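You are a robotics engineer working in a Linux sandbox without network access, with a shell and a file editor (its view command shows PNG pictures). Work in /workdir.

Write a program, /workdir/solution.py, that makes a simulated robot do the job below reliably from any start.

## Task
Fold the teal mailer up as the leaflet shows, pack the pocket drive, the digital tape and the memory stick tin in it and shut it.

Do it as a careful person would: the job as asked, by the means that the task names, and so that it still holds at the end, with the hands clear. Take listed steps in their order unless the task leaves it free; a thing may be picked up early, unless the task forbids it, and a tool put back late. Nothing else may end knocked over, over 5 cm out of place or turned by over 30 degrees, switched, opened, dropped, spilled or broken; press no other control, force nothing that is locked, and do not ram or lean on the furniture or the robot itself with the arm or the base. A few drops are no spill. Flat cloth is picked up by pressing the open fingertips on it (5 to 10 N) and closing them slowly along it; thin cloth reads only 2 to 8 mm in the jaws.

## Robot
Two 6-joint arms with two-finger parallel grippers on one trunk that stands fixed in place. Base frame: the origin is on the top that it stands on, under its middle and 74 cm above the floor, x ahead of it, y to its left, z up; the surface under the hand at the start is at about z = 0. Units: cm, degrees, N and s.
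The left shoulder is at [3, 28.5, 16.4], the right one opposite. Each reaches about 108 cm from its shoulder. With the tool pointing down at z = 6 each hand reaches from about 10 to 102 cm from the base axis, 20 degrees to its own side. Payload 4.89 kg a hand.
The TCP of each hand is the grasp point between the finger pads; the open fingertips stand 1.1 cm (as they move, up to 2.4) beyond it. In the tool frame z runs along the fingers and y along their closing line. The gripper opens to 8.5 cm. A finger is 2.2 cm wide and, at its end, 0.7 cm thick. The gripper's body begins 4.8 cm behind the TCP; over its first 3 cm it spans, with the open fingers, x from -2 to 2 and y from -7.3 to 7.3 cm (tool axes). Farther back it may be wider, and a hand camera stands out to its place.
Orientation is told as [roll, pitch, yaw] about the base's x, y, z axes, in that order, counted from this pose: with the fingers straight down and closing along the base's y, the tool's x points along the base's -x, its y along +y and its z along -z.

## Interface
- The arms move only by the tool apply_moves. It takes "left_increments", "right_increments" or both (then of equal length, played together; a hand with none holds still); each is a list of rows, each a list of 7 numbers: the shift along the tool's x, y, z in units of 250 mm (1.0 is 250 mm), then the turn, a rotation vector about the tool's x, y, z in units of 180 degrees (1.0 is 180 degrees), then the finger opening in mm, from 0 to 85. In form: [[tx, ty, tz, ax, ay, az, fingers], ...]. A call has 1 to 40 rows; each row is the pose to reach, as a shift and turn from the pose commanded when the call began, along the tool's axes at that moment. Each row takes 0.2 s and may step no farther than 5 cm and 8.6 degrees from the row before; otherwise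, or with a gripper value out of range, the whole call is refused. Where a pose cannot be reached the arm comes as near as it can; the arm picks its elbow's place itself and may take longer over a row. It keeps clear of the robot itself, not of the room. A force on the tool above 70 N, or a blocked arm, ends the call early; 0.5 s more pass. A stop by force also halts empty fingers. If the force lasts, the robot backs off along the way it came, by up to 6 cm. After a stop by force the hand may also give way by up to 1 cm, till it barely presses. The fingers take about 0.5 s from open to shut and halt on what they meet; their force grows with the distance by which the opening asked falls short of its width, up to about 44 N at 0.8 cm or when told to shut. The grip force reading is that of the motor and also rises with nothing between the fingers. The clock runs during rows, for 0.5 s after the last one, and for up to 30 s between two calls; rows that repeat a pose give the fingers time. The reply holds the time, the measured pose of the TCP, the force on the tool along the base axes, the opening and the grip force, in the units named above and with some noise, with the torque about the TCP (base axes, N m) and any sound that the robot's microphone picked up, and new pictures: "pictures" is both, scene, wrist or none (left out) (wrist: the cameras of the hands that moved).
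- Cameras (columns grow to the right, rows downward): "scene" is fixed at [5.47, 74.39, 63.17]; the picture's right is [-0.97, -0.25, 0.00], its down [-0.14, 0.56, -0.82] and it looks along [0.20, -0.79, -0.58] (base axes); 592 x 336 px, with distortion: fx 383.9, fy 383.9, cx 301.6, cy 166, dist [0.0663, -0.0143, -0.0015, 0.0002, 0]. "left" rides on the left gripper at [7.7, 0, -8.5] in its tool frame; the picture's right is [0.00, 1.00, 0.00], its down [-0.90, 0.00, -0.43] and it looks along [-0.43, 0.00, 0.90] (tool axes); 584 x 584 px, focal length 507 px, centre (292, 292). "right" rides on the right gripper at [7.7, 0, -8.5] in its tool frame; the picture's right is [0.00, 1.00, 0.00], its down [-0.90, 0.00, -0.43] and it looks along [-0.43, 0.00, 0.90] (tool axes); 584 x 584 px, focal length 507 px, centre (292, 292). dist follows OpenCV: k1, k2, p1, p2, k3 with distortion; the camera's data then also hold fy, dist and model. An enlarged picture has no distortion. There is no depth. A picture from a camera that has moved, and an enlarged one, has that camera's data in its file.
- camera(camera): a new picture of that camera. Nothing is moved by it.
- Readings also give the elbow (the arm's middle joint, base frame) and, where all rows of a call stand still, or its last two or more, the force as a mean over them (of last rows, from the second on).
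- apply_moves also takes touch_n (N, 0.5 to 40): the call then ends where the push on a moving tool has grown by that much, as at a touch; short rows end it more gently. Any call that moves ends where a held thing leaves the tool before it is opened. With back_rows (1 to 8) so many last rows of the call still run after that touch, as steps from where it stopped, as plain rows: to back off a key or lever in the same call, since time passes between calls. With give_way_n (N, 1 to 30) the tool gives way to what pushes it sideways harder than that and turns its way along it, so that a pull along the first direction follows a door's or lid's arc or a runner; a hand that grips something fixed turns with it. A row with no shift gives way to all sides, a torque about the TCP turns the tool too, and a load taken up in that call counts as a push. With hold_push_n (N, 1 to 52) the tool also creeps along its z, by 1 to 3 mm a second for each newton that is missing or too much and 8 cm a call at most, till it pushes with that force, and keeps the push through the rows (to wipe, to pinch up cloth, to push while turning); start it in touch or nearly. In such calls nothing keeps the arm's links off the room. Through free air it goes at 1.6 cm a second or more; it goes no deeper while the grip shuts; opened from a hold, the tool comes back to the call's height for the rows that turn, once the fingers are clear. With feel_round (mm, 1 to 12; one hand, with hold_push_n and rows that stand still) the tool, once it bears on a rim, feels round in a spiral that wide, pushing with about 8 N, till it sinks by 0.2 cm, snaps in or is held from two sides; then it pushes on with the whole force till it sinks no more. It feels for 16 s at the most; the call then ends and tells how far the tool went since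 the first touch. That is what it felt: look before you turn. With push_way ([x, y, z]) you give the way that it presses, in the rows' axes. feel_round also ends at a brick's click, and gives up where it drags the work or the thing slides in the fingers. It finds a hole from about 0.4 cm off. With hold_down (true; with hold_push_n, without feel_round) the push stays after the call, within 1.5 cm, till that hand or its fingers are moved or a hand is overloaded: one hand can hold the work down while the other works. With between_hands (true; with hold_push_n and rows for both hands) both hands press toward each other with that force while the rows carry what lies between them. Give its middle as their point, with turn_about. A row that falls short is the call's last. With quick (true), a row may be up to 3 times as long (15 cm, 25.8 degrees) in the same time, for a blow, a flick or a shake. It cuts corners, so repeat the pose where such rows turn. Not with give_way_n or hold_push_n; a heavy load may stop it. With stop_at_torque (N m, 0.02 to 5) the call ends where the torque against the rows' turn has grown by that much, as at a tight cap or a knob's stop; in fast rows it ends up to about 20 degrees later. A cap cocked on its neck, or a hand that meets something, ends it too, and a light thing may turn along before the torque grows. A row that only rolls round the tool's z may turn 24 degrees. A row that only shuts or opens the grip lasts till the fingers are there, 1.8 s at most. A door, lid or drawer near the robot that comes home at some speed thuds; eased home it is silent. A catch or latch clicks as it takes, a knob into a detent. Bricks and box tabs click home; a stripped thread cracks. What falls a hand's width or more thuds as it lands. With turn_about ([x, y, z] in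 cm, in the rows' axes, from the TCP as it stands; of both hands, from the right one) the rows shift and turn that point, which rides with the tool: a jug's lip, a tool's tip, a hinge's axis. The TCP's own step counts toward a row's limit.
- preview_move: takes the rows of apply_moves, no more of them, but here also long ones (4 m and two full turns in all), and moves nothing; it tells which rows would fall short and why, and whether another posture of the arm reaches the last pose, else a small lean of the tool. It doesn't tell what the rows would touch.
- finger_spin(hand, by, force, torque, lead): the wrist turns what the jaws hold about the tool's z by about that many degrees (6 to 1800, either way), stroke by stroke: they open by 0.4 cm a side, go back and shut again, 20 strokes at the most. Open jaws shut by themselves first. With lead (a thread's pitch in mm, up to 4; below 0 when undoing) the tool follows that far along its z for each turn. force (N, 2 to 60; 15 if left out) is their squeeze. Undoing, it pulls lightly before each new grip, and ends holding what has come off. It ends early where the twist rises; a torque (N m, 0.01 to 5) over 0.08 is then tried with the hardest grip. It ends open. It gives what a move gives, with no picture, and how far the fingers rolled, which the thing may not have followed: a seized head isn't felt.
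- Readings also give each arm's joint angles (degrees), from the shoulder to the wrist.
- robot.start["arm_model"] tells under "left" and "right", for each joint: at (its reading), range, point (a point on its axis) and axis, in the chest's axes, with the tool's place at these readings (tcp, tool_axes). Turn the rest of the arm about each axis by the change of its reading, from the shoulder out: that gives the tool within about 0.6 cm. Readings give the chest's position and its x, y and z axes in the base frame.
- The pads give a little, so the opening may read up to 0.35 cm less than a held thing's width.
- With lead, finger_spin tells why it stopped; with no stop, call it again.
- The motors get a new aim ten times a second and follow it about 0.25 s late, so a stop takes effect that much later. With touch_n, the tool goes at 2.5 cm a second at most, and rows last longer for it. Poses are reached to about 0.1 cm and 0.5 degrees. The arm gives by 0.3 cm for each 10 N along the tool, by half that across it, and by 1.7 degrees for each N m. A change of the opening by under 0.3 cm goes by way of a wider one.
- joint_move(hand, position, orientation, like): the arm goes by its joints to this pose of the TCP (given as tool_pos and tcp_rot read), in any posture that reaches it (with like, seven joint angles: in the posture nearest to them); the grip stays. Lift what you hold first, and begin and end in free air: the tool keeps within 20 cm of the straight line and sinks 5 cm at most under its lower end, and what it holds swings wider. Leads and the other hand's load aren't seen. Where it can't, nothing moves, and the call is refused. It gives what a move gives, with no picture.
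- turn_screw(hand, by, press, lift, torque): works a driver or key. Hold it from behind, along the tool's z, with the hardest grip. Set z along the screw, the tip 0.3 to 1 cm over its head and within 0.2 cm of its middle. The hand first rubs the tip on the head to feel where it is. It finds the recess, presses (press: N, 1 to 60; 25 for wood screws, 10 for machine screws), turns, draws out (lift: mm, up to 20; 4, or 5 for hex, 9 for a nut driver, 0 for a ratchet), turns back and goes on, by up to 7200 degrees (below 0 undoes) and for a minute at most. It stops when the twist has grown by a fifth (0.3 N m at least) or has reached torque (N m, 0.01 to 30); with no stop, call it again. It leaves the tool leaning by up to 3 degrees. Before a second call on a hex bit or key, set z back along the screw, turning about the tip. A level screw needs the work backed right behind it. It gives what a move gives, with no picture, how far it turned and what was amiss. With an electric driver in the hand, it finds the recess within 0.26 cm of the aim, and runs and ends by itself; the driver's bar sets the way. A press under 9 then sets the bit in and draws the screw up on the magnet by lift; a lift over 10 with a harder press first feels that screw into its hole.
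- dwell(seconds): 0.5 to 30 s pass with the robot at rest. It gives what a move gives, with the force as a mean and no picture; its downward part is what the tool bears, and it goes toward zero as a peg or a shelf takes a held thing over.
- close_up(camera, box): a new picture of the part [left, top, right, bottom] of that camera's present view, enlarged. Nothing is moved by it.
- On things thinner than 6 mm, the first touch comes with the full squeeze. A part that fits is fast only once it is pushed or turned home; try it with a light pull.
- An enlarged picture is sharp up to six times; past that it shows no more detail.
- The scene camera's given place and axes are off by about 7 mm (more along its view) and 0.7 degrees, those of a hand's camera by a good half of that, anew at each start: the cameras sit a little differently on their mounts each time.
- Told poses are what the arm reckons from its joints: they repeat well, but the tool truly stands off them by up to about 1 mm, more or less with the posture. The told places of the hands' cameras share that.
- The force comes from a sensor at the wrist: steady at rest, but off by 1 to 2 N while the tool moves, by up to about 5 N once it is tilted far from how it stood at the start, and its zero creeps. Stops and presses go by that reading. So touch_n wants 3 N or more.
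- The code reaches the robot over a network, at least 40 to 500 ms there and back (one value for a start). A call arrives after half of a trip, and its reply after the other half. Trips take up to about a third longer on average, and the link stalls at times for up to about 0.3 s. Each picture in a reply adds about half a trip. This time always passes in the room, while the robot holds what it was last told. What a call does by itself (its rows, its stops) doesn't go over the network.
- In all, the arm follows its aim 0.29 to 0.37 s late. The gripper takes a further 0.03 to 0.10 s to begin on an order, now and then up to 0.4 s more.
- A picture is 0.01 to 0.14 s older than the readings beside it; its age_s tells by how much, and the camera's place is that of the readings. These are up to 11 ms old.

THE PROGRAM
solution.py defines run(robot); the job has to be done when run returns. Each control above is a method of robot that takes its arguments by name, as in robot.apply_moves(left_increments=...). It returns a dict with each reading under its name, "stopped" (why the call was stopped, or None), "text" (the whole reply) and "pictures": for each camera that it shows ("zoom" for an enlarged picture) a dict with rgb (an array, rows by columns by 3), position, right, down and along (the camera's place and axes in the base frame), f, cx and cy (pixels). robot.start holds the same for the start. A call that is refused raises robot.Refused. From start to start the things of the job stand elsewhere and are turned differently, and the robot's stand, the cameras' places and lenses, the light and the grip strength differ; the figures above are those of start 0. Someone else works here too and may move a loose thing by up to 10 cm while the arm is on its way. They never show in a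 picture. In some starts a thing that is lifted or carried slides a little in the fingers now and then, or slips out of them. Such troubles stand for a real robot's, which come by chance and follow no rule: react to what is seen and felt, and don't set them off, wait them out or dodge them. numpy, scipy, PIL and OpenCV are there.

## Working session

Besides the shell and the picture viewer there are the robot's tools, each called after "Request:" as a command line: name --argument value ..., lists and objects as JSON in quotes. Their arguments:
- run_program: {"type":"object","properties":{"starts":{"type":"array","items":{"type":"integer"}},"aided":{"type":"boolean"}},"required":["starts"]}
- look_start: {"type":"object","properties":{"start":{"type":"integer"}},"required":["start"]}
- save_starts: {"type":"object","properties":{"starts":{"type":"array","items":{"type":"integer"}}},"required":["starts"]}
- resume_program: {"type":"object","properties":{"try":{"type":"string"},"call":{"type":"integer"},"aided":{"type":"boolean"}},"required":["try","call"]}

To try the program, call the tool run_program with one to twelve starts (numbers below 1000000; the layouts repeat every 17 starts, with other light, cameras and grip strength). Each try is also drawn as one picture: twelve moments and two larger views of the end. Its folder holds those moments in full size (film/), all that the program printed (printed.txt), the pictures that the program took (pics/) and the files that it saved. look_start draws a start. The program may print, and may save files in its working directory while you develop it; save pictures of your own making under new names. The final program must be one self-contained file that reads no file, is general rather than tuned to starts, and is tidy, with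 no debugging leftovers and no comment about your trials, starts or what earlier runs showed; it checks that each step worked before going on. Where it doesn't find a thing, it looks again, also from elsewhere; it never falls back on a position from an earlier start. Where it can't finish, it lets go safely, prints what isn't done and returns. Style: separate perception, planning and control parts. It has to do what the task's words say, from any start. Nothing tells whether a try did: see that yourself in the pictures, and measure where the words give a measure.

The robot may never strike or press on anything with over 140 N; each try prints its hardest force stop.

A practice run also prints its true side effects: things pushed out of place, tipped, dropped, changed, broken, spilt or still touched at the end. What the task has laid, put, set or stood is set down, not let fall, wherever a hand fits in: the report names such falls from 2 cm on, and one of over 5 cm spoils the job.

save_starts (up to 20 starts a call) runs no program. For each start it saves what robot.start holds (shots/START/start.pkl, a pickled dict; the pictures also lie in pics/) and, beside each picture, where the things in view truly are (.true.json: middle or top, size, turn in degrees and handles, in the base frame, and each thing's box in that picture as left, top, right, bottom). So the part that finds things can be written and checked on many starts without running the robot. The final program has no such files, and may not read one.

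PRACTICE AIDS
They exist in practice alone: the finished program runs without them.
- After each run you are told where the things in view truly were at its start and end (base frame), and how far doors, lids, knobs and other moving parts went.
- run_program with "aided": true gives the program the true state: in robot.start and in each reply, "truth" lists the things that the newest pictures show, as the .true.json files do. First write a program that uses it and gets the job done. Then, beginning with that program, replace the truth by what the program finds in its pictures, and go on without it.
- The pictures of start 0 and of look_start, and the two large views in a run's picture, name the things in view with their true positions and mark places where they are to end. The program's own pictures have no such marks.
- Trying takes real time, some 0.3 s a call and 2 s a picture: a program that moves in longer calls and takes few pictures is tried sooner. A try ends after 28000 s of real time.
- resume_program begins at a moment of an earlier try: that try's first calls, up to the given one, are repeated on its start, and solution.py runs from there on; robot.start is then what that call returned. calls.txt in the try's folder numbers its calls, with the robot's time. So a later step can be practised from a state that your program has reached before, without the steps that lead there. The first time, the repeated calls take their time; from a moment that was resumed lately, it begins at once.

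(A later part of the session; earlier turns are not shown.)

```bash
cd /workdir && cat src/50_steps.py
```

```text
# ======================================================================================
# Steps
# ======================================================================================

SETTING_TIME = 3.6           # seconds for which a crease is held, so that it takes a set
DRAG_YIELD = 0.55            # the share of the fingers' way by which a dragged blank follows
ITEM_LEAN = 28.0
GRIP_HEIGHT = 0.75           # of the fingertips above a held item's underside
CARRY_HEIGHT = 10.7
ENTRY_U, ENTRY_V = 21, -4    # items come in from the side, ahead of the overhanging tuck
STACK_V = 1.1                # the stack is set against the back wall, to leave room for the tuck


def chain_contact(links, folds, lean, inset):
    """Where a fingertip must be (distance out from the first crease, height) to hold a chain of
    panels at these folds from outside, `inset` from the chain's free edge."""
    slopes = np.cumsum(folds)
    edge = sum(link * heading(slope) for link, slope in zip(links, slopes)) + [0, CARD / 2]
    edge = edge + CARD / 2 * heading(slopes[-1] - 90)
    return edge - inset * heading(max(slopes[-1], 90 - lean))


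class Pusher:
    """A shut hand that works with its narrow side in an upright plane across a crease."""

    def __init__(self, hand, frame, out, crease, along=0.0, camera=1):
        self.hand, self.frame, self.out, self.camera = hand, frame, np.array(out, float), camera
        self.origin = self.out * crease + np.abs(self.out[::-1]) * along

    def pose(self, reach, z, lean=0.0, speed=22.0):
        return hand_pose(self.hand, self.frame, [*(self.origin + self.out * reach), z], self.camera * self.out,
                         self.out * lean, speed=speed, contact=(-self.camera * FINGER_HALF_WIDTH, 0, 0))

    def where(self, pose):
        corner = self.frame.from_base(pose.tip - self.camera * FINGER_HALF_WIDTH * pose.rot[:, 0])
        return (corner[:2] - self.origin) @ self.out, corner[2]


def touching(hand, frame, panel, spot, folds, camera, lean, speed=8.0):
    """The pose in which the shut fingertips just touch that spot of a panel's outer face."""
    point = on_panel(panel, *spot, folds)
    normal = frame.rot @ (on_panel(panel, *spot, folds, outside=CARD / 2 + 1) - point)
    pose = hand_pose(hand, frame, point, camera, lean)
    across = np.abs(normal @ pose.rot)
    return pose.but(normal * (FINGER_HALF_WIDTH * across[0] + PAD * across[1]), speed=speed)


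def press_on(hands, hand, frame, spot, camera, lean=(0, 0), entry=(0, 0)):
    """Sets a shut fingertip on the card and holds it down. Returns the hand's way out."""
    pose = hand_pose(hand, frame, (*spot, CARD + 0.35), camera, lean)
    way = [pose.but((*frame.direction(entry), 0), z=10), pose.but(z=9)]
    hands.travel({hand: way})
    hands.confirm(hand)
    hands.move({hand: [pose.but(z=2, speed=14), pose.but(speed=7)]})
    hands.press_down(hand, 30)
    hands.confirm(hand)
    return way[::-1]


def press_on_floor(hands, hand, frame):
    s = SIGN[hand]
    return press_on(hands, hand, frame, (6.5 * s, -0.7), (s, 0), entry=(9 * s, -1.5))


def handle(hand, frame, z=3.0, grip=0.0, v=-FLOOR_V, speed=22.0):
    """The pose of a hand that holds the front wall."""
    return hand_pose(hand, frame, (4 * SIGN[hand], v, z), (SIGN[hand], 0), grip=grip, speed=speed)


def take_handle(hands, hand, frame, z):
    hands.travel({hand: [handle(hand, frame, 9, 46, -6.7)]})
    hands.confirm(hand)
    hands.move({hand: [handle(hand, frame, 5, 46, -6.7, 12), handle(hand, frame, z, 46, speed=8)] + [handle(hand, frame, z)] * 4})
    hands.expect(0.08 < hands.width(hand) < 0.8, 'the front wall is not between the fingers')


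def leave_handle(hand, frame, z):
    return [handle(hand, frame, z, 30)] * 2 + [handle(hand, frame, 11, 30)]


def side_hold(hand, frame, z=1.4, grip=0.0, v=0.0, speed=22.0):
    """The pose of a hand that holds its own side's double wall."""
    return hand_pose(hand, frame, (SIGN[hand] * 9.48, v, z), (0, -1), (0, -15), grip, speed)


def hold_side(hands, hand, frame):
    """Takes the hand's own double wall lightly between the fingers. Returns the way out."""
    over = side_hold(hand, frame, 9.5, 28, -4.7)
    way = [over.but(frame.rot @ (6 * SIGN[hand], -1, 1)), over]
    hands.travel({hand: way})
    hands.confirm(hand)
    hands.move({hand: [side_hold(hand, frame, 4, 28, -3.2, 10)] + [side_hold(hand, frame, 4, 7, -3.2)] * 3})
    hands.expect(0.8 < hands.width(hand) < 1.6, 'the side wall is not between the fingers')
    return [side_hold(hand, frame, 4, 28, -3.2)] * 2 + way[::-1]


def slide_by_handle(hands, hand, frame, route):
    take_handle(hands, hand, frame, 1.2)
    path = [hands.aim[hand]]
    for place in route:
        pose = handle(hand, place, 1.2, speed=7)
        path.append(pose.but(yaw=wrap(pose.yaw, path[-1].yaw), speed=7))
    hands.move({hand: path})
    hands.move({hand: [path[-1].but(grip=30)] * 2 + [path[-1].but(z=11, grip=30)]})


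def drag_blank(hands, frame, goal):
    """Drags the flat blank toward `goal` with two fingertips. They slip on it, so they go farther than it is to."""
    v = np.clip(frame.from_base((36, frame.xy[1], 0))[1], -3, 16)
    starts, ends = {}, {}
    for hand, s in SIGN.items():
        spot = frame.to_base((0, v, CARD)) - (0, 7.5 * s, 0)
        way = goal.to_base(frame.from_base(spot)) - spot
        slip = way * (1 / DRAG_YIELD - 1 + 0.5 / (np.linalg.norm(way) + 0.1)) / 2
        starts[hand] = Pose(spot - slip, 90 * s, (0, -8 * s))
        ends[hand] = starts[hand].but(way + 2 * slip)
    seconds = max(np.linalg.norm(ends[hand].tip - starts[hand].tip) for hand in HANDS) / 2.4
    hands.travel({hand: [pose.but(z=3), pose.but(z=CARD + 0.35, speed=7)] for hand, pose in starts.items()})
    hands.move({hand: [pose] * 5 + [pose.but((ends[hand].tip - pose.tip) * (1, 1, 0) * part)
                                    for part in np.linspace(0, 1, int(seconds / ROW_SECONDS) + 2)]
                for hand, pose in hands.aim.items()}, hold_push_n=10)
    hands.move({hand: [pose.but(z=8, speed=12)] for hand, pose in hands.aim.items()})


def lift_edge(hands, pusher, edge, panel, top, preload=0.4):
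    """Catches a flat panel's free edge with the side of a fingertip and swings it up to `top`.
    If the edge gets away, it stays a little raised, and a second stroke takes it from beneath."""
    hand, parts = pusher.hand, np.linspace(0, 1, round(top / 9) + 1)
    swing = [panel * (heading(top * part) - (1, 0)) for part in parts]
    hands.move({hand: [pusher.pose(edge + 0.8, 2), pusher.pose(edge + 0.8, 0.25, speed=8)]})
    hands.feel(hand, (0, 0, -0.7), 0.25, 3)
    unloaded, ground = hands.force(hand), pusher.where(hands.at(hand))[1]
    if hands.feel(hand, (*pusher.frame.direction(-1.8 * pusher.out), 0), 0.45, 4):
        edge = pusher.where(hands.at(hand))[0]
        hands.move({hand: [pusher.pose(edge - preload * k / 2, ground) for k in (1, 2)]
                    + [pusher.pose(edge - preload + out - 0.5 * part, ground + up) for part, (out, up) in zip(parts, swing)]})
        if hands.loaded(hand, unloaded):
            return
    hands.move({hand: [pusher.pose(edge + 1, hands.aim[hand].tip[2]), pusher.pose(edge + 1, 0.3, speed=8)]
                + [pusher.pose(edge - 0.2 + out, max(ground + 0.2, up - 0.9), speed=5) for out, up in swing]})


def raise_front_wall(hands, frame, hand, u, holder_camera):
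    """Card springs back, so each wall is bent far past square and held there for a while."""
    pusher = Pusher(hand, frame, (0, -1), FLOOR_V, u)

    def at(fold, inset, lean, speed):
        return pusher.pose(*chain_contact([WALL], [fold], 20, inset), lean, speed)

    way_out = press_on(hands, OTHER[hand], frame, (u, 9), (holder_camera, 0.3), (0, 10))
    hands.travel({hand: [pusher.pose(WALL + 0.8, 10), pusher.pose(WALL + 0.8, 5)]})
    lift_edge(hands, pusher, WALL, WALL, 70)
    hands.move({hand: [pusher.pose(WALL + 1, 7, 10), pusher.pose(WALL + 0.3, 1.2, 20, 10)]
                + [at(fold, 2.4, 20, 7) for fold in (32, 45, 60, 75, 90)]
                + [at(112, 2, 15, 7), at(135, 1.5, 10, 7), at(160, 1.4, 0, 0.7)]})
    hands.wait(SETTING_TIME)
    hands.move({hand: [at(fold, 1.5, 10, 10) for fold in (135, 110, 85)] + [pusher.pose(2, 11)]})
    hands.move({OTHER[hand]: way_out})


def press_on_strip(hands, hand, frame):
    s = SIGN[hand]
    return press_on(hands, hand, frame, (18.5 * s, 2), (s, 0), (15 * s, 0))


def lift_lid(hands, frame, hand):
    """The other hand lifts the tuck's edge, so that this one gets under it from the side and
    swings it up, with the lid and the back wall."""
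    s, other, reach = SIGN[hand], OTHER[hand], WALL + LID + TUCK
    pusher = Pusher(other, frame, (0, 1), FLOOR_V, 2.5 * s, camera=-1)

    def beside(u, z, speed=22):
        return hand_pose(hand, frame, (s * u, 29, z), (s, 0), (35 * s, 0), speed=speed, contact=(FINGER_HALF_WIDTH, 0, 0))

    def under(back, lid=11, speed=8):
        point = on_panel('tuck', 8.25 * s, 29.2, {'back': back, 'lid': lid, 'tuck': 35})
        depth = np.interp(back, (6, 15, 40), (3, 3.5, 3.3))
        return hand_pose(hand, frame, point, (s, 0), (35 * s, 0), speed=speed, contact=(-FINGER_HALF_WIDTH, 0, -depth))

    def behind(back, lid=11, speed=8):
        return touching(hand, frame, 'tuck', (6.3 * s, 26.4), {'back': back, 'lid': lid, 'tuck': 34}, (s, 0), (35 * s, 0), speed)

    take_handle(hands, hand, frame, 1.2)
    hands.confirm(hand)
    hands.move({hand: [handle(hand, frame, 0.95)]})
    hands.travel({other: [pusher.pose(reach + 0.8, 6)]})
    lift_edge(hands, pusher, reach, TUCK, 61, 0.65)
    hands.move({other: [pusher.pose(reach + 0.3, 7), pusher.pose(reach - 2, 12)]})
    way_out = press_on_strip(hands, other, frame)
    hands.move({hand: leave_handle(hand, frame, 1.2) + [beside(12, 10), beside(12, 2), beside(12, 0.2, 8)]})
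    hands.move({hand: [beside(11.5, 0.15, 3), beside(8.8, 0.15, 3)]})
    hands.move({hand: [under(6, 6, 6)] + [under(back) for back in (15, 28, 40)] + [behind(back) for back in (58, 72, 86, 100, 112)]})
    hands.wait(SETTING_TIME / 2)
    hands.move({hand: [behind(*angles, 14) for angles in ((100, 7), (85, 4), (70, 2), (55, 0), (42, 0))]
                + [behind(42, 0).but(frame.rot @ (6 * s, 0, 8))]})
    hands.move({other: way_out})


def raise_back_wall(hands, frame, hand):
    """The fingertip slides down behind the lid to the back wall, and bends that over."""

    def behind(panel, v, back, lid=0, speed=8, lean=15):
        point = on_panel(panel, 3 * SIGN[hand], v, {'back': back, 'lid': lid})
        return hand_pose(hand, frame, point, (0, 1), (0, lean), speed=speed, contact=(-FINGER_HALF_WIDTH, 0, 0))

    way_out = press_on_strip(hands, OTHER[hand], frame)
    hands.travel({hand: [behind('lid', 28, 38, speed=22)]})
    hands.move({hand: [behind('lid', 23.5, 45), behind('lid', 23.5, 62), behind('lid', 23.5, 78, 4), behind('lid', 21, 88, 6),
                       behind('lid', 15, 98, 5), behind('back', 11.6, 110)]})
    hands.move({hand: [behind('back', 11.6, 122), behind('back', 11.7, 135, lean=10), behind('back', 11.8, 160, 0, 0.7, 5)]})
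    hands.wait(SETTING_TIME)
    hands.move({hand: [behind('back', 11.6, back, speed=10) for back in (135, 115, 95, 75)] + [behind('lid', 20, 75, speed=20)]})
    hands.move({OTHER[hand]: way_out})


def ear_paths(hand, frame, wall):
    """The way in, which bends an ear well past square, and the way out. At the back wall the
    hand leans outward and forward, to pass the lid's wing."""
    s, w, name = SIGN[hand], 1 if wall == 'back' else -1, f'{hand} {wall} ear'

    def stance(fold):
        if wall == 'front':
            return (0, -1), (s * np.interp(fold, (0, 70), (-10, 20)), np.interp(fold, (0, 70), (0, 6)))
        part = np.interp(fold, (0, 70), (0, 1))
        return heading(-30 - 15 * part) * (s, 1), (s * (43 - 7 * part), np.interp(fold, (-40, 0, 70), (-10, 0, -15)))

    def free(u, v, z, fold, speed=22):
        return hand_pose(hand, frame, (s * u, w * v, z), *stance(fold), speed=speed)

    def at(fold, speed=8):
        spot = (s * (EAR_U + 4.4), w * (FLOOR_V + 2.2))
        return touching(hand, frame, name, spot, {wall: 90, name: fold}, *stance(fold), speed)

    approach = [free(19.5, 4, 7, 0), free(18, 11.7, 4, -40)] if wall == 'back' else [free(13.4, 11.7, 10, 0)]
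    sweep = [at(fold) for fold in (0, 20, 40, 60, 80, 100, 120, 135, 148)]
    leave = [at(fold, 12) for fold in (120, 100, 80, 65)] + [free(15.5, 3, 3.5, 35), free(17, 3, 9, 20)]
    return approach + [free(13.4, 11.6, 2.6, -40, 15)] + sweep, leave


def fold_ears(hands, frame, hand):
    way_out = press_on_floor(hands, OTHER[hand], frame)
    for wall, go in (('back', hands.travel), ('front', hands.move)):
        bend, leave = ear_paths(hand, frame, wall)
        go({hand: bend})
        hands.wait(SETTING_TIME)
        hands.move({hand: leave})
    hands.move({OTHER[hand]: way_out})


def roll_paths(hand, frame):
    """The inner finger swings the strip up and bends it over; the outer one comes down behind it."""
    s = SIGN[hand]

    def jaws(folds, spot, lean=0, grip=None, spare=0.0, speed=6):
        slopes = np.cumsum(folds)
        out, z = sum(link * heading(slope) for link, slope in zip((WALL, WALL_TOP, spot, 0.8), (*slopes, slopes[-1] - 90)))
        if grip is None:
            grip, speed = 10 * (CARD / 2 + spare - out - 0.55), 3
        return hand_pose(hand, frame, (s * (FLOOR_U + out), -0.8, z + CARD / 2), (0, -1), (s * lean, 0), grip, speed,
                         contact=(0, s * (grip / 20 + 0.55), finger_length(grip) - TIP - 0.55))

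    swing = [jaws((0, 0, 20), 9.5, 25, 0, speed=20), jaws((0, 0, 25), 6.5, 25, 0, speed=10), jaws((0, 0, 42), 5, 25, 0)]
    swing += [jaws((outer, 8, 56), 4.6, lean, grip) for outer, lean, grip in (
        (2, 25, 0), (20, 20, 0), (40, 14, 0), (50, 11, 10), (60, 8, 20), (70, 5, 30), (80, 2, 40), (88, 0, 48), (94, 0, 55))]
    roll = [jaws((92, 15, 75), 4.5, spare=1.3), jaws((91, 20, 90), 4.4, spare=0.7), jaws((90, 20, 105), 4.3, spare=0.1),
            jaws((90, 25, 120), 4.3), jaws((90, 42, 122), 4.3), jaws((90, 58, 120), 4.3)]
    return swing, roll


def roll_side(hands, frame, hand, hold):
    """Stands the outer wall up, rolls the inner one over the ears and presses its tabs home."""
    pusher = Pusher(hand, frame, (SIGN[hand], 0), FLOOR_U, -0.8)
    reach = WALL + WALL_TOP + INNER_WALL
    way_out = hold(hands, OTHER[hand], frame)
    hands.travel({hand: [pusher.pose(reach + 0.8, 6)]})
    lift_edge(hands, pusher, reach, INNER_WALL, 70)
    swing, roll = roll_paths(hand, frame)
    hands.move({hand: [pusher.pose(reach + 0.6, 7, 15)] + swing})
    hands.knead(hand, roll + [side_hold(hand, frame, 2.4, 14, speed=4)])
    for _ in range(3):
        for opening in (7, 14):
            hands.knead(hand, [side_hold(hand, frame, 1.3, hands.aim[hand].grip, speed=4)])
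            hands.expect(hands.grip(hand, opening) > 0.8, 'the side wall is not between the fingers')
            hands.knead(hand, [side_hold(hand, frame, 0.1, opening, speed=1)])
            hands.press_down(hand, 46, 14)
        if hands.clicks:
            break
    hands.move({hand: [side_hold(hand, frame, 1.6, 14, speed=4), side_hold(hand, frame, 9.5, 28, -2.5, 12),
                       side_hold(hand, frame, 11, 28, -5).but(frame.rot @ (6 * SIGN[hand], 0, 0))]})
    hands.move({OTHER[hand]: way_out})
    hands.expect(hands.clicks, 'the tabs did not click home')


def item_hold(hand, frame, name, z, shut=False, speed=22.0):
    """The pose of a hand across an item in `frame`. It leans toward -v, to fit in under the tuck."""
    width = 10 * ITEMS[name][1]
    return hand_pose(hand, frame, (0, 0.3, z), (0, -1), (0, -ITEM_LEAN), 0 if shut else width + 14, speed,
                     contact=(0, 0, finger_length(width) - TIP))


def holds_item(hands, hand, name):
    return hands.aim[hand].grip == 0 and abs(hands.width(hand) - ITEMS[name][1]) < 0.4


def carry(hands, hand, name, stops, speed):
    """Takes a held item through `stops`, each a frame and a height."""
    hands.move({hand: [item_hold(hand, frame, name, z, True, speed) for frame, z in stops + stops[-1:]]})
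    hands.expect(holds_item(hands, hand, name), 'it slipped out of the fingers')


def pick_item(hands, hand, item, name):
    """Feels for what the item lies on, grips it just above that, and lifts it."""
    hands.move({hand: [item_hold(hand, item, name, 4)]})
    hands.expect(not hands.feel(hand, (0, 0, -2.7), 1.5, 8), 'the fingers came down on something')
    hands.feel(hand, (0, 0, -1.6), 0.5, 4)
    low = hands.aim[hand].but((0, 0, 0.55), speed=3)
    hands.move({hand: [low] + [low.but(grip=0)] * 3})
    hands.expect(holds_item(hands, hand, name), 'it is not between the fingers')
    carry(hands, hand, name, [(item, CARRY_HEIGHT)], 8)


def set_item_down(hands, hand, place, name, level):
    """Lowers a held item till it bears on something, lets go and rises."""
    carry(hands, hand, name, [(place, CARRY_HEIGHT - 1.5), (place, level + GRIP_HEIGHT + 1.2)], 6)
    hands.feel(hand, (0, 0, -2.2), 0.5, 4)
    clear = item_hold(hand, place, name, CARRY_HEIGHT - 1.5, speed=10)
    hands.move({hand: [hands.aim[hand].but(grip=clear.grip)] * 2 + [clear]})


def put_back(hands, hand, name, route):
    nearest = np.argmin([np.linalg.norm(place.xy - hands.at(hand).tip[:2]) for place in route])
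    carry(hands, hand, name, [(place, CARRY_HEIGHT) for place in route[nearest::-1]], 18)
    set_item_down(hands, hand, route[0], name, TRAY_FLOOR)


def leave_box(hands, frame, hand, name):
    hands.move({hand: [item_hold(hand, frame.shifted(part * SIGN[hand] * ENTRY_U, part * ENTRY_V), name, CARRY_HEIGHT)
                       for part in (0, 0.7)]})


def reach_in(hands, frame, hand, name, _):
    set_item_down(hands, hand, frame.shifted(0, STACK_V), name, CARD)
    leave_box(hands, frame, hand, name)


def withdraw(hands, frame):
    """Lets go of the card, and takes each hand up and away from the lid."""
    for hand in sorted(HANDS, key=lambda hand: hands.force(hand)[2]):
        pose = hands.at(hand)
        pose = pose.but(grip=max(pose.grip, 28) if hands.width(hand) > 0.1 else 0)
        u, v, z = frame.from_base(pose.tip)
        raised = pose.but(z=max(z + 2, CARRY_HEIGHT), speed=10)
        if z < 25:
            hands.move({hand: [pose] * 2 + [raised, raised.but(frame.rot @ (3 * np.sign(u), 3 * np.sign(v - FLOOR_V), 1))]})


def fold_wing(hands, frame, hand):
    s, name = SIGN[hand], hand + ' wing'

    def at(fold, speed=8):
        folds = {'back': 85, 'lid': -np.interp(fold, (90, 150), (0, 8)), name: fold}
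        lean = (s * np.interp(fold, (0, 90, 160), (35, 30, 10)), -np.interp(fold, (0, 90, 160), (-20, 10, 32)))
        return touching(hand, frame, name, (s * (WING_U + 5.0), FLOOR_V + WALL + 5.3), folds,
                        heading(np.interp(fold, (0, 160), (20, -70))) * (s, 1), lean, speed)

    way_out = hold_side(hands, OTHER[hand], frame)
    hands.travel({hand: [at(-20).but(frame.rot @ (s * 6, 0, 0))]})
    hands.move({hand: [at(fold) for fold in (-20, 0, 20, 40, 60, 80, 100, 120, 140, 150, 158)]})
    hands.wait(SETTING_TIME)
    hands.move({hand: [at(fold, 10) for fold in (140, 120, 100, 80, 60)] + [at(60).but(frame.rot @ (s * 6, -4, 0))]})
    hands.move({OTHER[hand]: way_out})


def crease_tuck(hands, frame, hand):
    """Bends the tuck only briefly: its spring against the front wall is to keep the lid shut."""

    def edge(tuck, lid, above=0.0, speed=4):
        point = on_panel('tuck', 0, FLOOR_V + WALL + LID + TUCK, {'back': 85.7, 'lid': lid, 'tuck': tuck})
        return hand_pose(hand, frame, point + (0, np.interp(tuck, (60, 95), (0, 0.3)), above), (0, -1), (0, -12), speed=speed)

    way_out = hold_side(hands, OTHER[hand], frame)
    hands.travel({hand: [edge(29.4, -4.7, 4, 22), edge(29.4, -4.7, 0.3, 8)]})
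    hands.move({hand: [edge(*angles) for angles in ((40, -4.7), (50, -4), (62, -3), (75, -2), (88, -1), (100, 0), (108, 0))]})
    hands.move({hand: [edge(tuck, 0, 0.5, 8) for tuck in (90, 70, 50)] + [edge(50, 0, 4, 10)]})
    hands.move({OTHER[hand]: way_out})


def lid_jaws(hand, frame, lid, tuck, on_lid, on_tuck, back=87, speed=6):
    """Open jaws astride the tuck's crease, their tips that far from it on the lid and on the tuck."""
    folds, crease = {'back': back, 'lid': lid, 'tuck': tuck}, FLOOR_V + WALL + LID
    rear, front = on_panel('lid', 0, crease - on_lid, folds), on_panel('tuck', 0, crease + on_tuck, folds)
    grip = 10 * np.linalg.norm(rear - front)
    return hand_pose(hand, frame, (rear + front) / 2, (SIGN[hand], 0), (0, -bearing((rear - front)[1:])), grip, speed,
                     contact=(0, 0, finger_length(grip) - TIP))


def shut_lid(hands, frame, hand):
    """Holds the tuck bent until it is well behind the front wall; the other hand backs the box."""
    s, other = SIGN[hand], OTHER[hand]
    backing = touching(other, frame, 'back', (0, FLOOR_V + 1.5), {'back': 85}, (-0.7 * s, 0.7), (-22 * s, 38))
    way_in = [backing.but(frame.rot @ (-13 * s, 3, 3)), backing.but(frame.rot @ (0, 2, 0))]

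    def jaws(*shape):
        return lid_jaws(hand, frame, *shape)

    def on_top(lid, lean, grip, speed=4):
        point = on_panel('lid', 0, FLOOR_V + WALL + LID - 4, {'back': 87, 'lid': lid})
        return hand_pose(hand, frame, point, (s, 0), (0, lean), grip, speed,
                         contact=(0, -s * grip / 20, finger_length(grip) - TIP))

    hands.travel({other: way_in[:1]})
    hands.confirm(other)
    hands.move({other: [way_in[1], backing.but(speed=4)]})
    hands.travel({hand: [jaws(-8, 40, 1, 6).but(z=28), jaws(-10, 45, 1, 6).but((0, 0, 1.5))]})
    hands.move({hand: [jaws(-5, 54, 1, 5.2), jaws(-3, 65, 1.3, 5), jaws(0, 75, 1.5, 4.8)]})
    hands.knead(hand, [jaws(2, 90, 2, 4.5), jaws(5, 108, 2.5, 4.5), jaws(20, 108, 3, 4.5), jaws(40, 108, 3.5, 4.5),
                       jaws(56, 108, 4, 4.2), jaws(67, 108, 4, 3.7), jaws(76, 100, 4, 3), on_top(77, -18, 55), on_top(78, -5, 62)])
    hands.move({hand: [on_top(85, 8, 66), on_top(90, 12, 66), on_top(94, 12, 66, 1)]})
    hands.wait(SETTING_TIME)
    hands.move({hand: [on_top(88, 12, 66, 2), on_top(60, 12, 66, 10)], other: way_in[::-1]})
```

```bash
cd /workdir && cat src/10_model.py src/40_control.py
```

```text
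"""Fold the teal mailer, pack the drive, the tape and the tin in it, and shut it.

Parts: model (card and hand geometry), perception, planning, control, and the job's steps.
Lengths are in cm and angles in degrees. The mailer's own axes are u (along its walls,
to the right), v (from the front wall toward the lid) and z, from the middle of its floor.
"""
import collections
import contextlib
import itertools

import cv2
import numpy as np
from scipy import ndimage, optimize, sparse
from scipy.sparse import csgraph
from scipy.spatial.transform import Rotation

# ======================================================================================
# Model
# ======================================================================================

UP = np.array([0.0, 0.0, 1.0])
HANDS = ('left', 'right')
OTHER = {'left': 'right', 'right': 'left'}
SIGN = {'left': -1, 'right': 1}

# The robot.
SHOULDER = {'left': np.array([6.0, 42.0, 16.4]), 'right': np.array([6.0, -42.0, 16.4])}
UPPER_ARM, FOREARM, WRIST_OFFSET, HAND_LENGTH = 42.5, 39.2, 13.4, 26.6
POST = np.array([(0, 0, 2, 4.4), (0, 0, 6, 4.4), (4.6, 0, 11.5, 3.3), (0, 0, 11.5, 3.5), (-5, 0, 11.5, 3.5),
                 (-1, 0, 16, 2.5), (-2, 0, 20, 2.5), (-4, 0, 25, 3), (-6, 0, 30, 3)], float)
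ARM_FEET = np.array([(*SHOULDER[hand][:2], z, 7.6) for hand in HANDS for z in (0, 8, 16)])
TRUNK = np.vstack([POST, ARM_FEET])   # balls: x, y, z, radius
SHOULDER_SWEEPS = np.array([(*SHOULDER[hand], 21.6) for hand in HANDS])
MIDDLE_YAW = {'left': -40, 'right': 40}
TIP = 2.4                    # shut fingertips beyond the TCP
FINGER_HALF_WIDTH = 1.1
PAD = 0.65                   # thickness of a finger's end

# The blank.
CARD = 0.3
FLOOR_U, FLOOR_V = 9.82, 6.15
WALL, WALL_TOP, INNER_WALL, LID, TUCK = 7.1, 0.71, 6.82, 11.97, 6.48
EAR_U, WING_U = 9.5, 8.67

# What goes in, from the bottom of the stack up: length, width, thickness.
ITEMS = {'pocket drive': (10.5, 5.5, 1.6), 'digital tape': (8.0, 5.8, 1.6), 'memory stick tin': (9.5, 4.5, 1.7)}
LABEL_SHARE = (0.72, 0.57)
TRAY_FLOOR = 0.5


class Failure(Exception):
    """A step could not be done."""


def turn(axis, degrees):
    return Rotation.from_rotvec(np.asarray(axis, float) * np.radians(degrees)).as_matrix()


def heading(degrees):
    return np.array([np.cos(np.radians(degrees)), np.sin(np.radians(degrees))])


def bearing(vector):
    return np.degrees(np.arctan2(vector[1], vector[0]))


def wrap(degrees, about=0.0):
    return (degrees - about + 180.0) % 360.0 - 180.0 + about


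def rectangle(u0, u1, v0, v1):
    return [(u0, v0), (u1, v0), (u1, v1), (u0, v1)]


def make_panels():
    """Each panel's parent, outward direction, crease distance and convex outline when flat."""
    top, lid_end = FLOOR_V + WALL, FLOOR_V + WALL + LID
    tuck = [(8.25, lid_end), (8.25, 29.7), (7.7, 31.1), (6.3, lid_end + TUCK)]
    panels = {
        'floor': (None, (0, 0), 0, rectangle(-FLOOR_U, FLOOR_U, -FLOOR_V, FLOOR_V)),
        'front': ('floor', (0, -1), FLOOR_V, rectangle(-EAR_U, EAR_U, -top, -FLOOR_V)),
        'back': ('floor', (0, 1), FLOOR_V, rectangle(-EAR_U, EAR_U, FLOOR_V, top)),
        'lid': ('back', (0, 1), top, rectangle(-WING_U, WING_U, top, lid_end)),
        'tuck': ('lid', (0, 1), lid_end, tuck + [(-u, v) for u, v in tuck[::-1]]),
    }
    ear = np.array([(EAR_U, 6.45), (15.05, 6.45), (15.05, 11.5), (12.3, 13.0), (EAR_U, 13.0)])
    wing = np.array([(WING_U, 13.5), (11.5, 14.8), (13.3, 16.5), (14.85, 18.7), (14.85, 22.4), (WING_U, 24.6)])
    a, b, c, d = np.cumsum([FLOOR_U, WALL, WALL_TOP, INNER_WALL])
    for side, s in SIGN.items():
        out = (s, 0)
        panels[side + ' front ear'] = ('front', out, EAR_U, ear * (s, -1))
        panels[side + ' back ear'] = ('back', out, EAR_U, ear * (s, 1))
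        panels[side + ' wing'] = ('lid', out, WING_U, wing * (s, 1))
        panels[side + ' outer'] = ('floor', out, a, rectangle(s * a, s * b, -6.2, 6.2))
        panels[side + ' top'] = (side + ' outer', out, b, rectangle(s * b, s * c, -5.85, 5.85))
        panels[side + ' inner'] = (side + ' top', out, c, [(s * c, -5.85), (s * d, -5.6), (s * d, 5.6), (s * c, 5.85)])
    return {name: (parent, np.array([*out, 0.0]), crease, np.array([(u, v, CARD / 2) for u, v in outline]))
            for name, (parent, out, crease, outline) in panels.items()}


PANELS = make_panels()


def panel_placements(folds):
    """Rotation and shift of each panel in the mailer's axes, for the given crease angles."""
    placed = {'floor': (np.eye(3), np.zeros(3))}
    for name, (parent, out, crease, _) in PANELS.items():
        if parent:
            rot, shift = placed[parent]
            fold = turn((out[1], -out[0], 0), folds.get(name, 0.0))
            pivot = out * crease + UP * CARD / 2
            placed[name] = (rot @ fold, shift + rot @ (pivot - fold @ pivot))
    return placed


class Frame:
    """A place and turn on the table."""

    def __init__(self, x, y, yaw):
        self.xy = np.array([x, y], float)
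        self.yaw = float(yaw)
        self.rot = turn(UP, yaw)

    def to_base(self, points):
        return np.asarray(points, float) @ self.rot.T + [*self.xy, 0.0]

    def from_base(self, points):
        return (np.asarray(points, float) - [*self.xy, 0.0]) @ self.rot

    def shifted(self, u, v, turned=0.0):
        return Frame(*self.to_base((u, v, 0))[:2], self.yaw + turned)

    def direction(self, uv):
        return self.rot[:2, :2] @ np.asarray(uv, float)


BASE = Frame(0, 0, 0)


def finger_length(opening):
    """How far the fingertips stand beyond the TCP at an opening in mm."""
    return TIP - 5.715 * (0.9954 - np.sqrt(1 - (opening / 114.3 - 0.096) ** 2))


class Pose:
    """A hand's waypoint: where its shut fingertips are, its yaw, the lean of its wrist away
    from over them (a level vector, in degrees), its opening (mm) and the speed to get there."""

    def __init__(self, tip, yaw, lean=(0, 0), grip=0.0, speed=22.0):
        self.tip = np.array(tip, float)
        self.yaw = float(yaw)
        self.lean = np.array(lean, float)
        self.grip = float(grip)
        self.speed = speed

    @classmethod
    def from_reading(cls, position, rpy, yaw_near):
        rot = Rotation.from_euler('xyz', rpy, degrees=True).as_matrix()
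        axis = rot[:, 2]
        lean = axis[:2] / max(np.hypot(*axis[:2]), 1e-9) * np.degrees(np.arccos(min(1.0, axis[2])))
        yaw = bearing((turn((lean[1], -lean[0], 0), 1.0) @ rot)[:, 0])
        return cls(np.array(position) - TIP * axis, wrap(yaw, yaw_near), lean)

    @property
    def rot(self):
        return turn((-self.lean[1], self.lean[0], 0), 1.0) @ turn(UP, self.yaw) * [-1.0, 1.0, -1.0]

    @property
    def tcp(self):
        return self.tip - TIP * self.rot[:, 2]

    def but(self, shift=(0, 0, 0), z=None, **changes):
        values = {'tip': self.tip + shift, 'yaw': self.yaw, 'lean': self.lean, 'grip': self.grip, **changes}
        pose = Pose(**values)
        if z is not None:
            pose.tip[2] = z
        return pose

    def toward(self, goal, part):
        return Pose(self.tip + part * (goal.tip - self.tip), self.yaw + part * (goal.yaw - self.yaw),
                    self.lean + part * (goal.lean - self.lean), goal.grip)


def hand_pose(hand, frame, point, camera, lean=(0, 0), grip=0.0, speed=22.0, contact=(0, 0, 0)):
    """The pose that brings the tool's point `contact` (tool axes, from the shut fingertips) to
    `point`, with the hand's camera on the side `camera`. All directions are in `frame`."""
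    yaw = wrap(bearing(-frame.direction(camera)), MIDDLE_YAW[hand])
    pose = Pose(frame.to_base(point), yaw, frame.direction(lean), grip, speed)
    pose.tip = pose.tip - pose.rot @ contact
    return pose


def lookout(hand, xy):
    """Where a hand's fingertips stand while its camera watches a mailer at xy (one place or many)."""
    x, y = np.maximum(xy[..., 0], 26), np.clip(xy[..., 1], -8, 8)
    return np.stack(np.broadcast_arrays(x, y - 20 * SIGN[hand], 42.0), -1)


def watching(hand, xy):
    return Pose(lookout(hand, xy), 90 * SIGN[hand], grip=85)


def peering(hand, frame):
    """The pose in which a hand's camera sees the box from its side."""
    return hand_pose(hand, frame, (19 * SIGN[hand], -2, 14), (SIGN[hand], 0), (35 * SIGN[hand], 0), 85)


def on_panel(name, u, v, folds, outside=CARD / 2):
    """Where the blank's point (u, v) on that panel's outer face is, once it is folded so."""
    rot, shift = panel_placements(folds)[name]
    return rot @ [u, v, CARD / 2 - outside] + shift


WRIST_BALL = 13


def arm_balls(hand, tips, rots, grips):
    """Balls round a hand and its arm for a row of poses, and the angles of its first and last joints."""
    s, count = SIGN[hand], len(tips)
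    half, short = np.asarray(grips) / 20, TIP - finger_length(np.asarray(grips))
    fingers = [(0, side * (half + y), short + h, r) for side in (-1, 1)
               for y, h, r in ((0.3, 1.0, 1.3), (0.6, 3.0, 1.5), (1.7, 5.0, 1.9))]
    body = [(0, -4.5 - half / 5, 9.5, 2), (0, 4.5 + half / 5, 9.5, 2), (0, 0, 9.5, 3), (8, 0, 12.4, 2.6),
            (-3.8, 0, 12.5, 2), (0, 0, 14, 4), (0, 0, 20, 4), (0, 0, HAND_LENGTH, 4.5)]
    local = np.array([np.broadcast_arrays(*ball, half)[:4] for ball in fingers + body]).transpose(2, 0, 1)
    centres = tips[:, None] + np.einsum('nij,nkj->nki', rots, local[..., :3] * (1, 1, -1))
    wrist = centres[:, -1] - SHOULDER[hand]
    spread = np.maximum(np.hypot(wrist[:, 0], wrist[:, 1]), WRIST_OFFSET)
    swing = np.arctan2(wrist[:, 1], wrist[:, 0]) - s * np.arcsin(WRIST_OFFSET / spread)
    across = np.stack([-np.sin(swing), np.cos(swing), np.zeros(count)], 1)
    ahead = np.cross(rots[:, :, 2], across)
    ahead /= np.linalg.norm(ahead, axis=1, keepdims=True)
    knuckle = wrist - 10 * ahead
    cuff = knuckle - s * WRIST_OFFSET * across
    span = np.linalg.norm(cuff, axis=1, keepdims=True)
    along = (span ** 2 + UPPER_ARM ** 2 - FOREARM ** 2) / (2 * span)
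    elbow = (along * cuff + np.sqrt(np.maximum(UPPER_ARM ** 2 - along ** 2, 0)) * np.cross(cuff, across)) / span
    arm = np.stack([knuckle, (knuckle + cuff) / 2] + [cuff + part * (elbow - cuff) for part in (0, 0.2, 0.4, 0.6, 0.8, 1)]
                   + [s * 15 * across + part * elbow for part in (1, 0.75, 0.5, 0.25, 0)] + [s * 8 * across], 1)
    radii = np.broadcast_to(np.repeat([5.0, 6.5], [8, 6])[:, None], (count, 14, 1))
    balls = np.concatenate([np.concatenate([centres, local[..., 3:]], 2), np.concatenate([arm + SHOULDER[hand], radii], 2)], 1)
    roll = np.arctan2(np.sum(rots[:, :, 1] * ahead, 1), -np.sum(rots[:, :, 0] * ahead, 1))
    return balls, np.degrees(swing), np.degrees(roll)


# ======================================================================================
# Control
# ======================================================================================

ROW_SECONDS = 0.2
CEILING = 30.0                              # fingertips pass over everything at this height
ARM_GIVE = np.array([0.015, 0.015, 0.03])   # cm for each newton, along the tool's axes


class Hands:
    """Moves the two hands through waypoints and keeps their latest readings."""

    def __init__(self, robot):
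        self.robot = robot
        self.reply = robot.start
        self.aim = {}
        self.unsure = dict.fromkeys(HANDS, False)
        self.clicks = 0
        self.confirm = lambda hand: None
        for hand in HANDS:
            joints = self.reply[hand + '_joint angles']
            self.aim[hand] = Pose((0, 0, 0), SIGN[hand] * (joints[0] - joints[6]), grip=min(85, self.width(hand) * 10))
            self.aim[hand] = self.at(hand)

    def at(self, hand):
        pose = Pose.from_reading(self.reply[hand + '_tool_pos'], self.reply[hand + '_tcp_rot'], self.aim[hand].yaw)
        return pose.but(grip=self.aim[hand].grip)

    def force(self, hand):
        return np.array(self.reply[hand + '_contact_force'])

    def loaded(self, hand, unloaded):
        return np.linalg.norm(self.force(hand) - unloaded) > 3.5

    def width(self, hand):
        return self.reply[hand + '_grip_width']

    @staticmethod
    def _row_count(start, goal):
        angle = np.degrees(Rotation.from_matrix(start.rot.T @ start.toward(goal, 0.1).rot).magnitude()) * 10
        way = np.linalg.norm(goal.tip - start.tip)
        return int(np.ceil(max(1, angle / 7.8, way / (goal.speed * ROW_SECONDS) - 1e-6)))

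    def _rows(self, paths):
        rows = {hand: [] for hand in paths}
        for hand, path in paths.items():
            for start, goal in zip([self.aim[hand]] + path, path):
                count = self._row_count(start, goal)
                rows[hand] += [start.toward(goal, (k + 1) / count) for k in range(count)]
        length = max(map(len, rows.values()))
        return {hand: poses + poses[-1:] * (length - len(poses)) for hand, poses in rows.items()}

    def _increments(self, hand, poses):
        rot, tcp = self.aim[hand].rot, self.aim[hand].tcp
        return [[*((pose.tcp - tcp) @ rot / 25).tolist(),
                 *(Rotation.from_matrix(rot.T @ pose.rot).as_rotvec() / np.pi).tolist(), pose.grip] for pose in poses]

    def _note_aim(self, hand, last, pressed):
        """Keeps track of the pose that the robot counts its next rows from."""
        force, pose = self.force(hand), self.at(hand)
        if pressed or self.unsure[hand]:
            self.aim[hand] = last.but(tip=pose.tip - pose.rot @ (ARM_GIVE * (force @ pose.rot)))
            self.unsure[hand] = np.linalg.norm(force) > 2.5
        else:
            self.aim[hand] = last

    def aim_where_they_are(self):
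        self.aim = {hand: self.at(hand) for hand in HANDS}

    def _play(self, rows, **options):
        increments = {hand + '_increments': self._increments(hand, poses) for hand, poses in rows.items()}
        try:
            self.reply = self.robot.apply_moves(**increments, **options)
        except self.robot.Refused as refusal:
            raise Failure(f'the robot refused a move ({refusal})') from refusal
        for hand, poses in rows.items():
            self._note_aim(hand, poses[-1], 'hold_push_n' in options)
        stopped, short = self.reply['stopped'], 'out of reach' in self.reply['text']
        self.clicks += self.reply['text'].count('click')
        if stopped or short:
            self.aim_where_they_are()
        self.expect(not short, 'a hand could not get where it had to go')
        self.expect('passed its limit' not in (stopped or ''), 'a hand met something hard')
        return stopped

    def move(self, paths, **options):
        """Runs {hand: [waypoints]}; returns why the robot stopped early, or None."""
        rows = self._rows(paths)
        for first in range(0, len(next(iter(rows.values()))), 40):
            if self._play({hand: poses[first:first + 40] for hand, poses in rows.items()}, **options):
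                return self.reply['stopped']
        return None

    def travel(self, paths):
        """Like move, but goes to each first waypoint over the top of everything."""
        over = lambda pose: pose.but(z=max(pose.tip[2], CEILING))
        return self.move({hand: [over(self.aim[hand]), over(path[0])] + path for hand, path in paths.items()})

    def knead(self, hand, waypoints):
        """Runs waypoints with card sliding between the jaws, which the robot may take for a lost hold."""
        for pose in waypoints:
            for _ in range(3):
                if not self.move({hand: [pose]}):
                    break

    def wait(self, seconds):
        self.reply = self.robot.dwell(seconds=seconds)

    def feel(self, hand, shift, speed, newtons):
        """Creeps along `shift` until something is touched; tells whether it was."""
        return bool(self.move({hand: [self.aim[hand].but(shift, speed=speed)]}, touch_n=newtons))

    def press_down(self, hand, newtons, rows=6):
        """Bears down from just above the card, and goes on doing so till the hand is moved."""
        pose = self.aim[hand]
        self.move({hand: [pose] * rows}, hold_push_n=newtons, hold_down=True, push_way=(-UP @ pose.rot).tolist())

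    def grip(self, hand, opening):
        self.move({hand: [self.aim[hand].but(grip=opening)]})
        return self.width(hand)

    @staticmethod
    def expect(condition, trouble):
        if not condition:
            raise Failure(trouble)

    def picture(self, hand):
        return self.robot.camera(camera=hand)['pictures'][hand]
```

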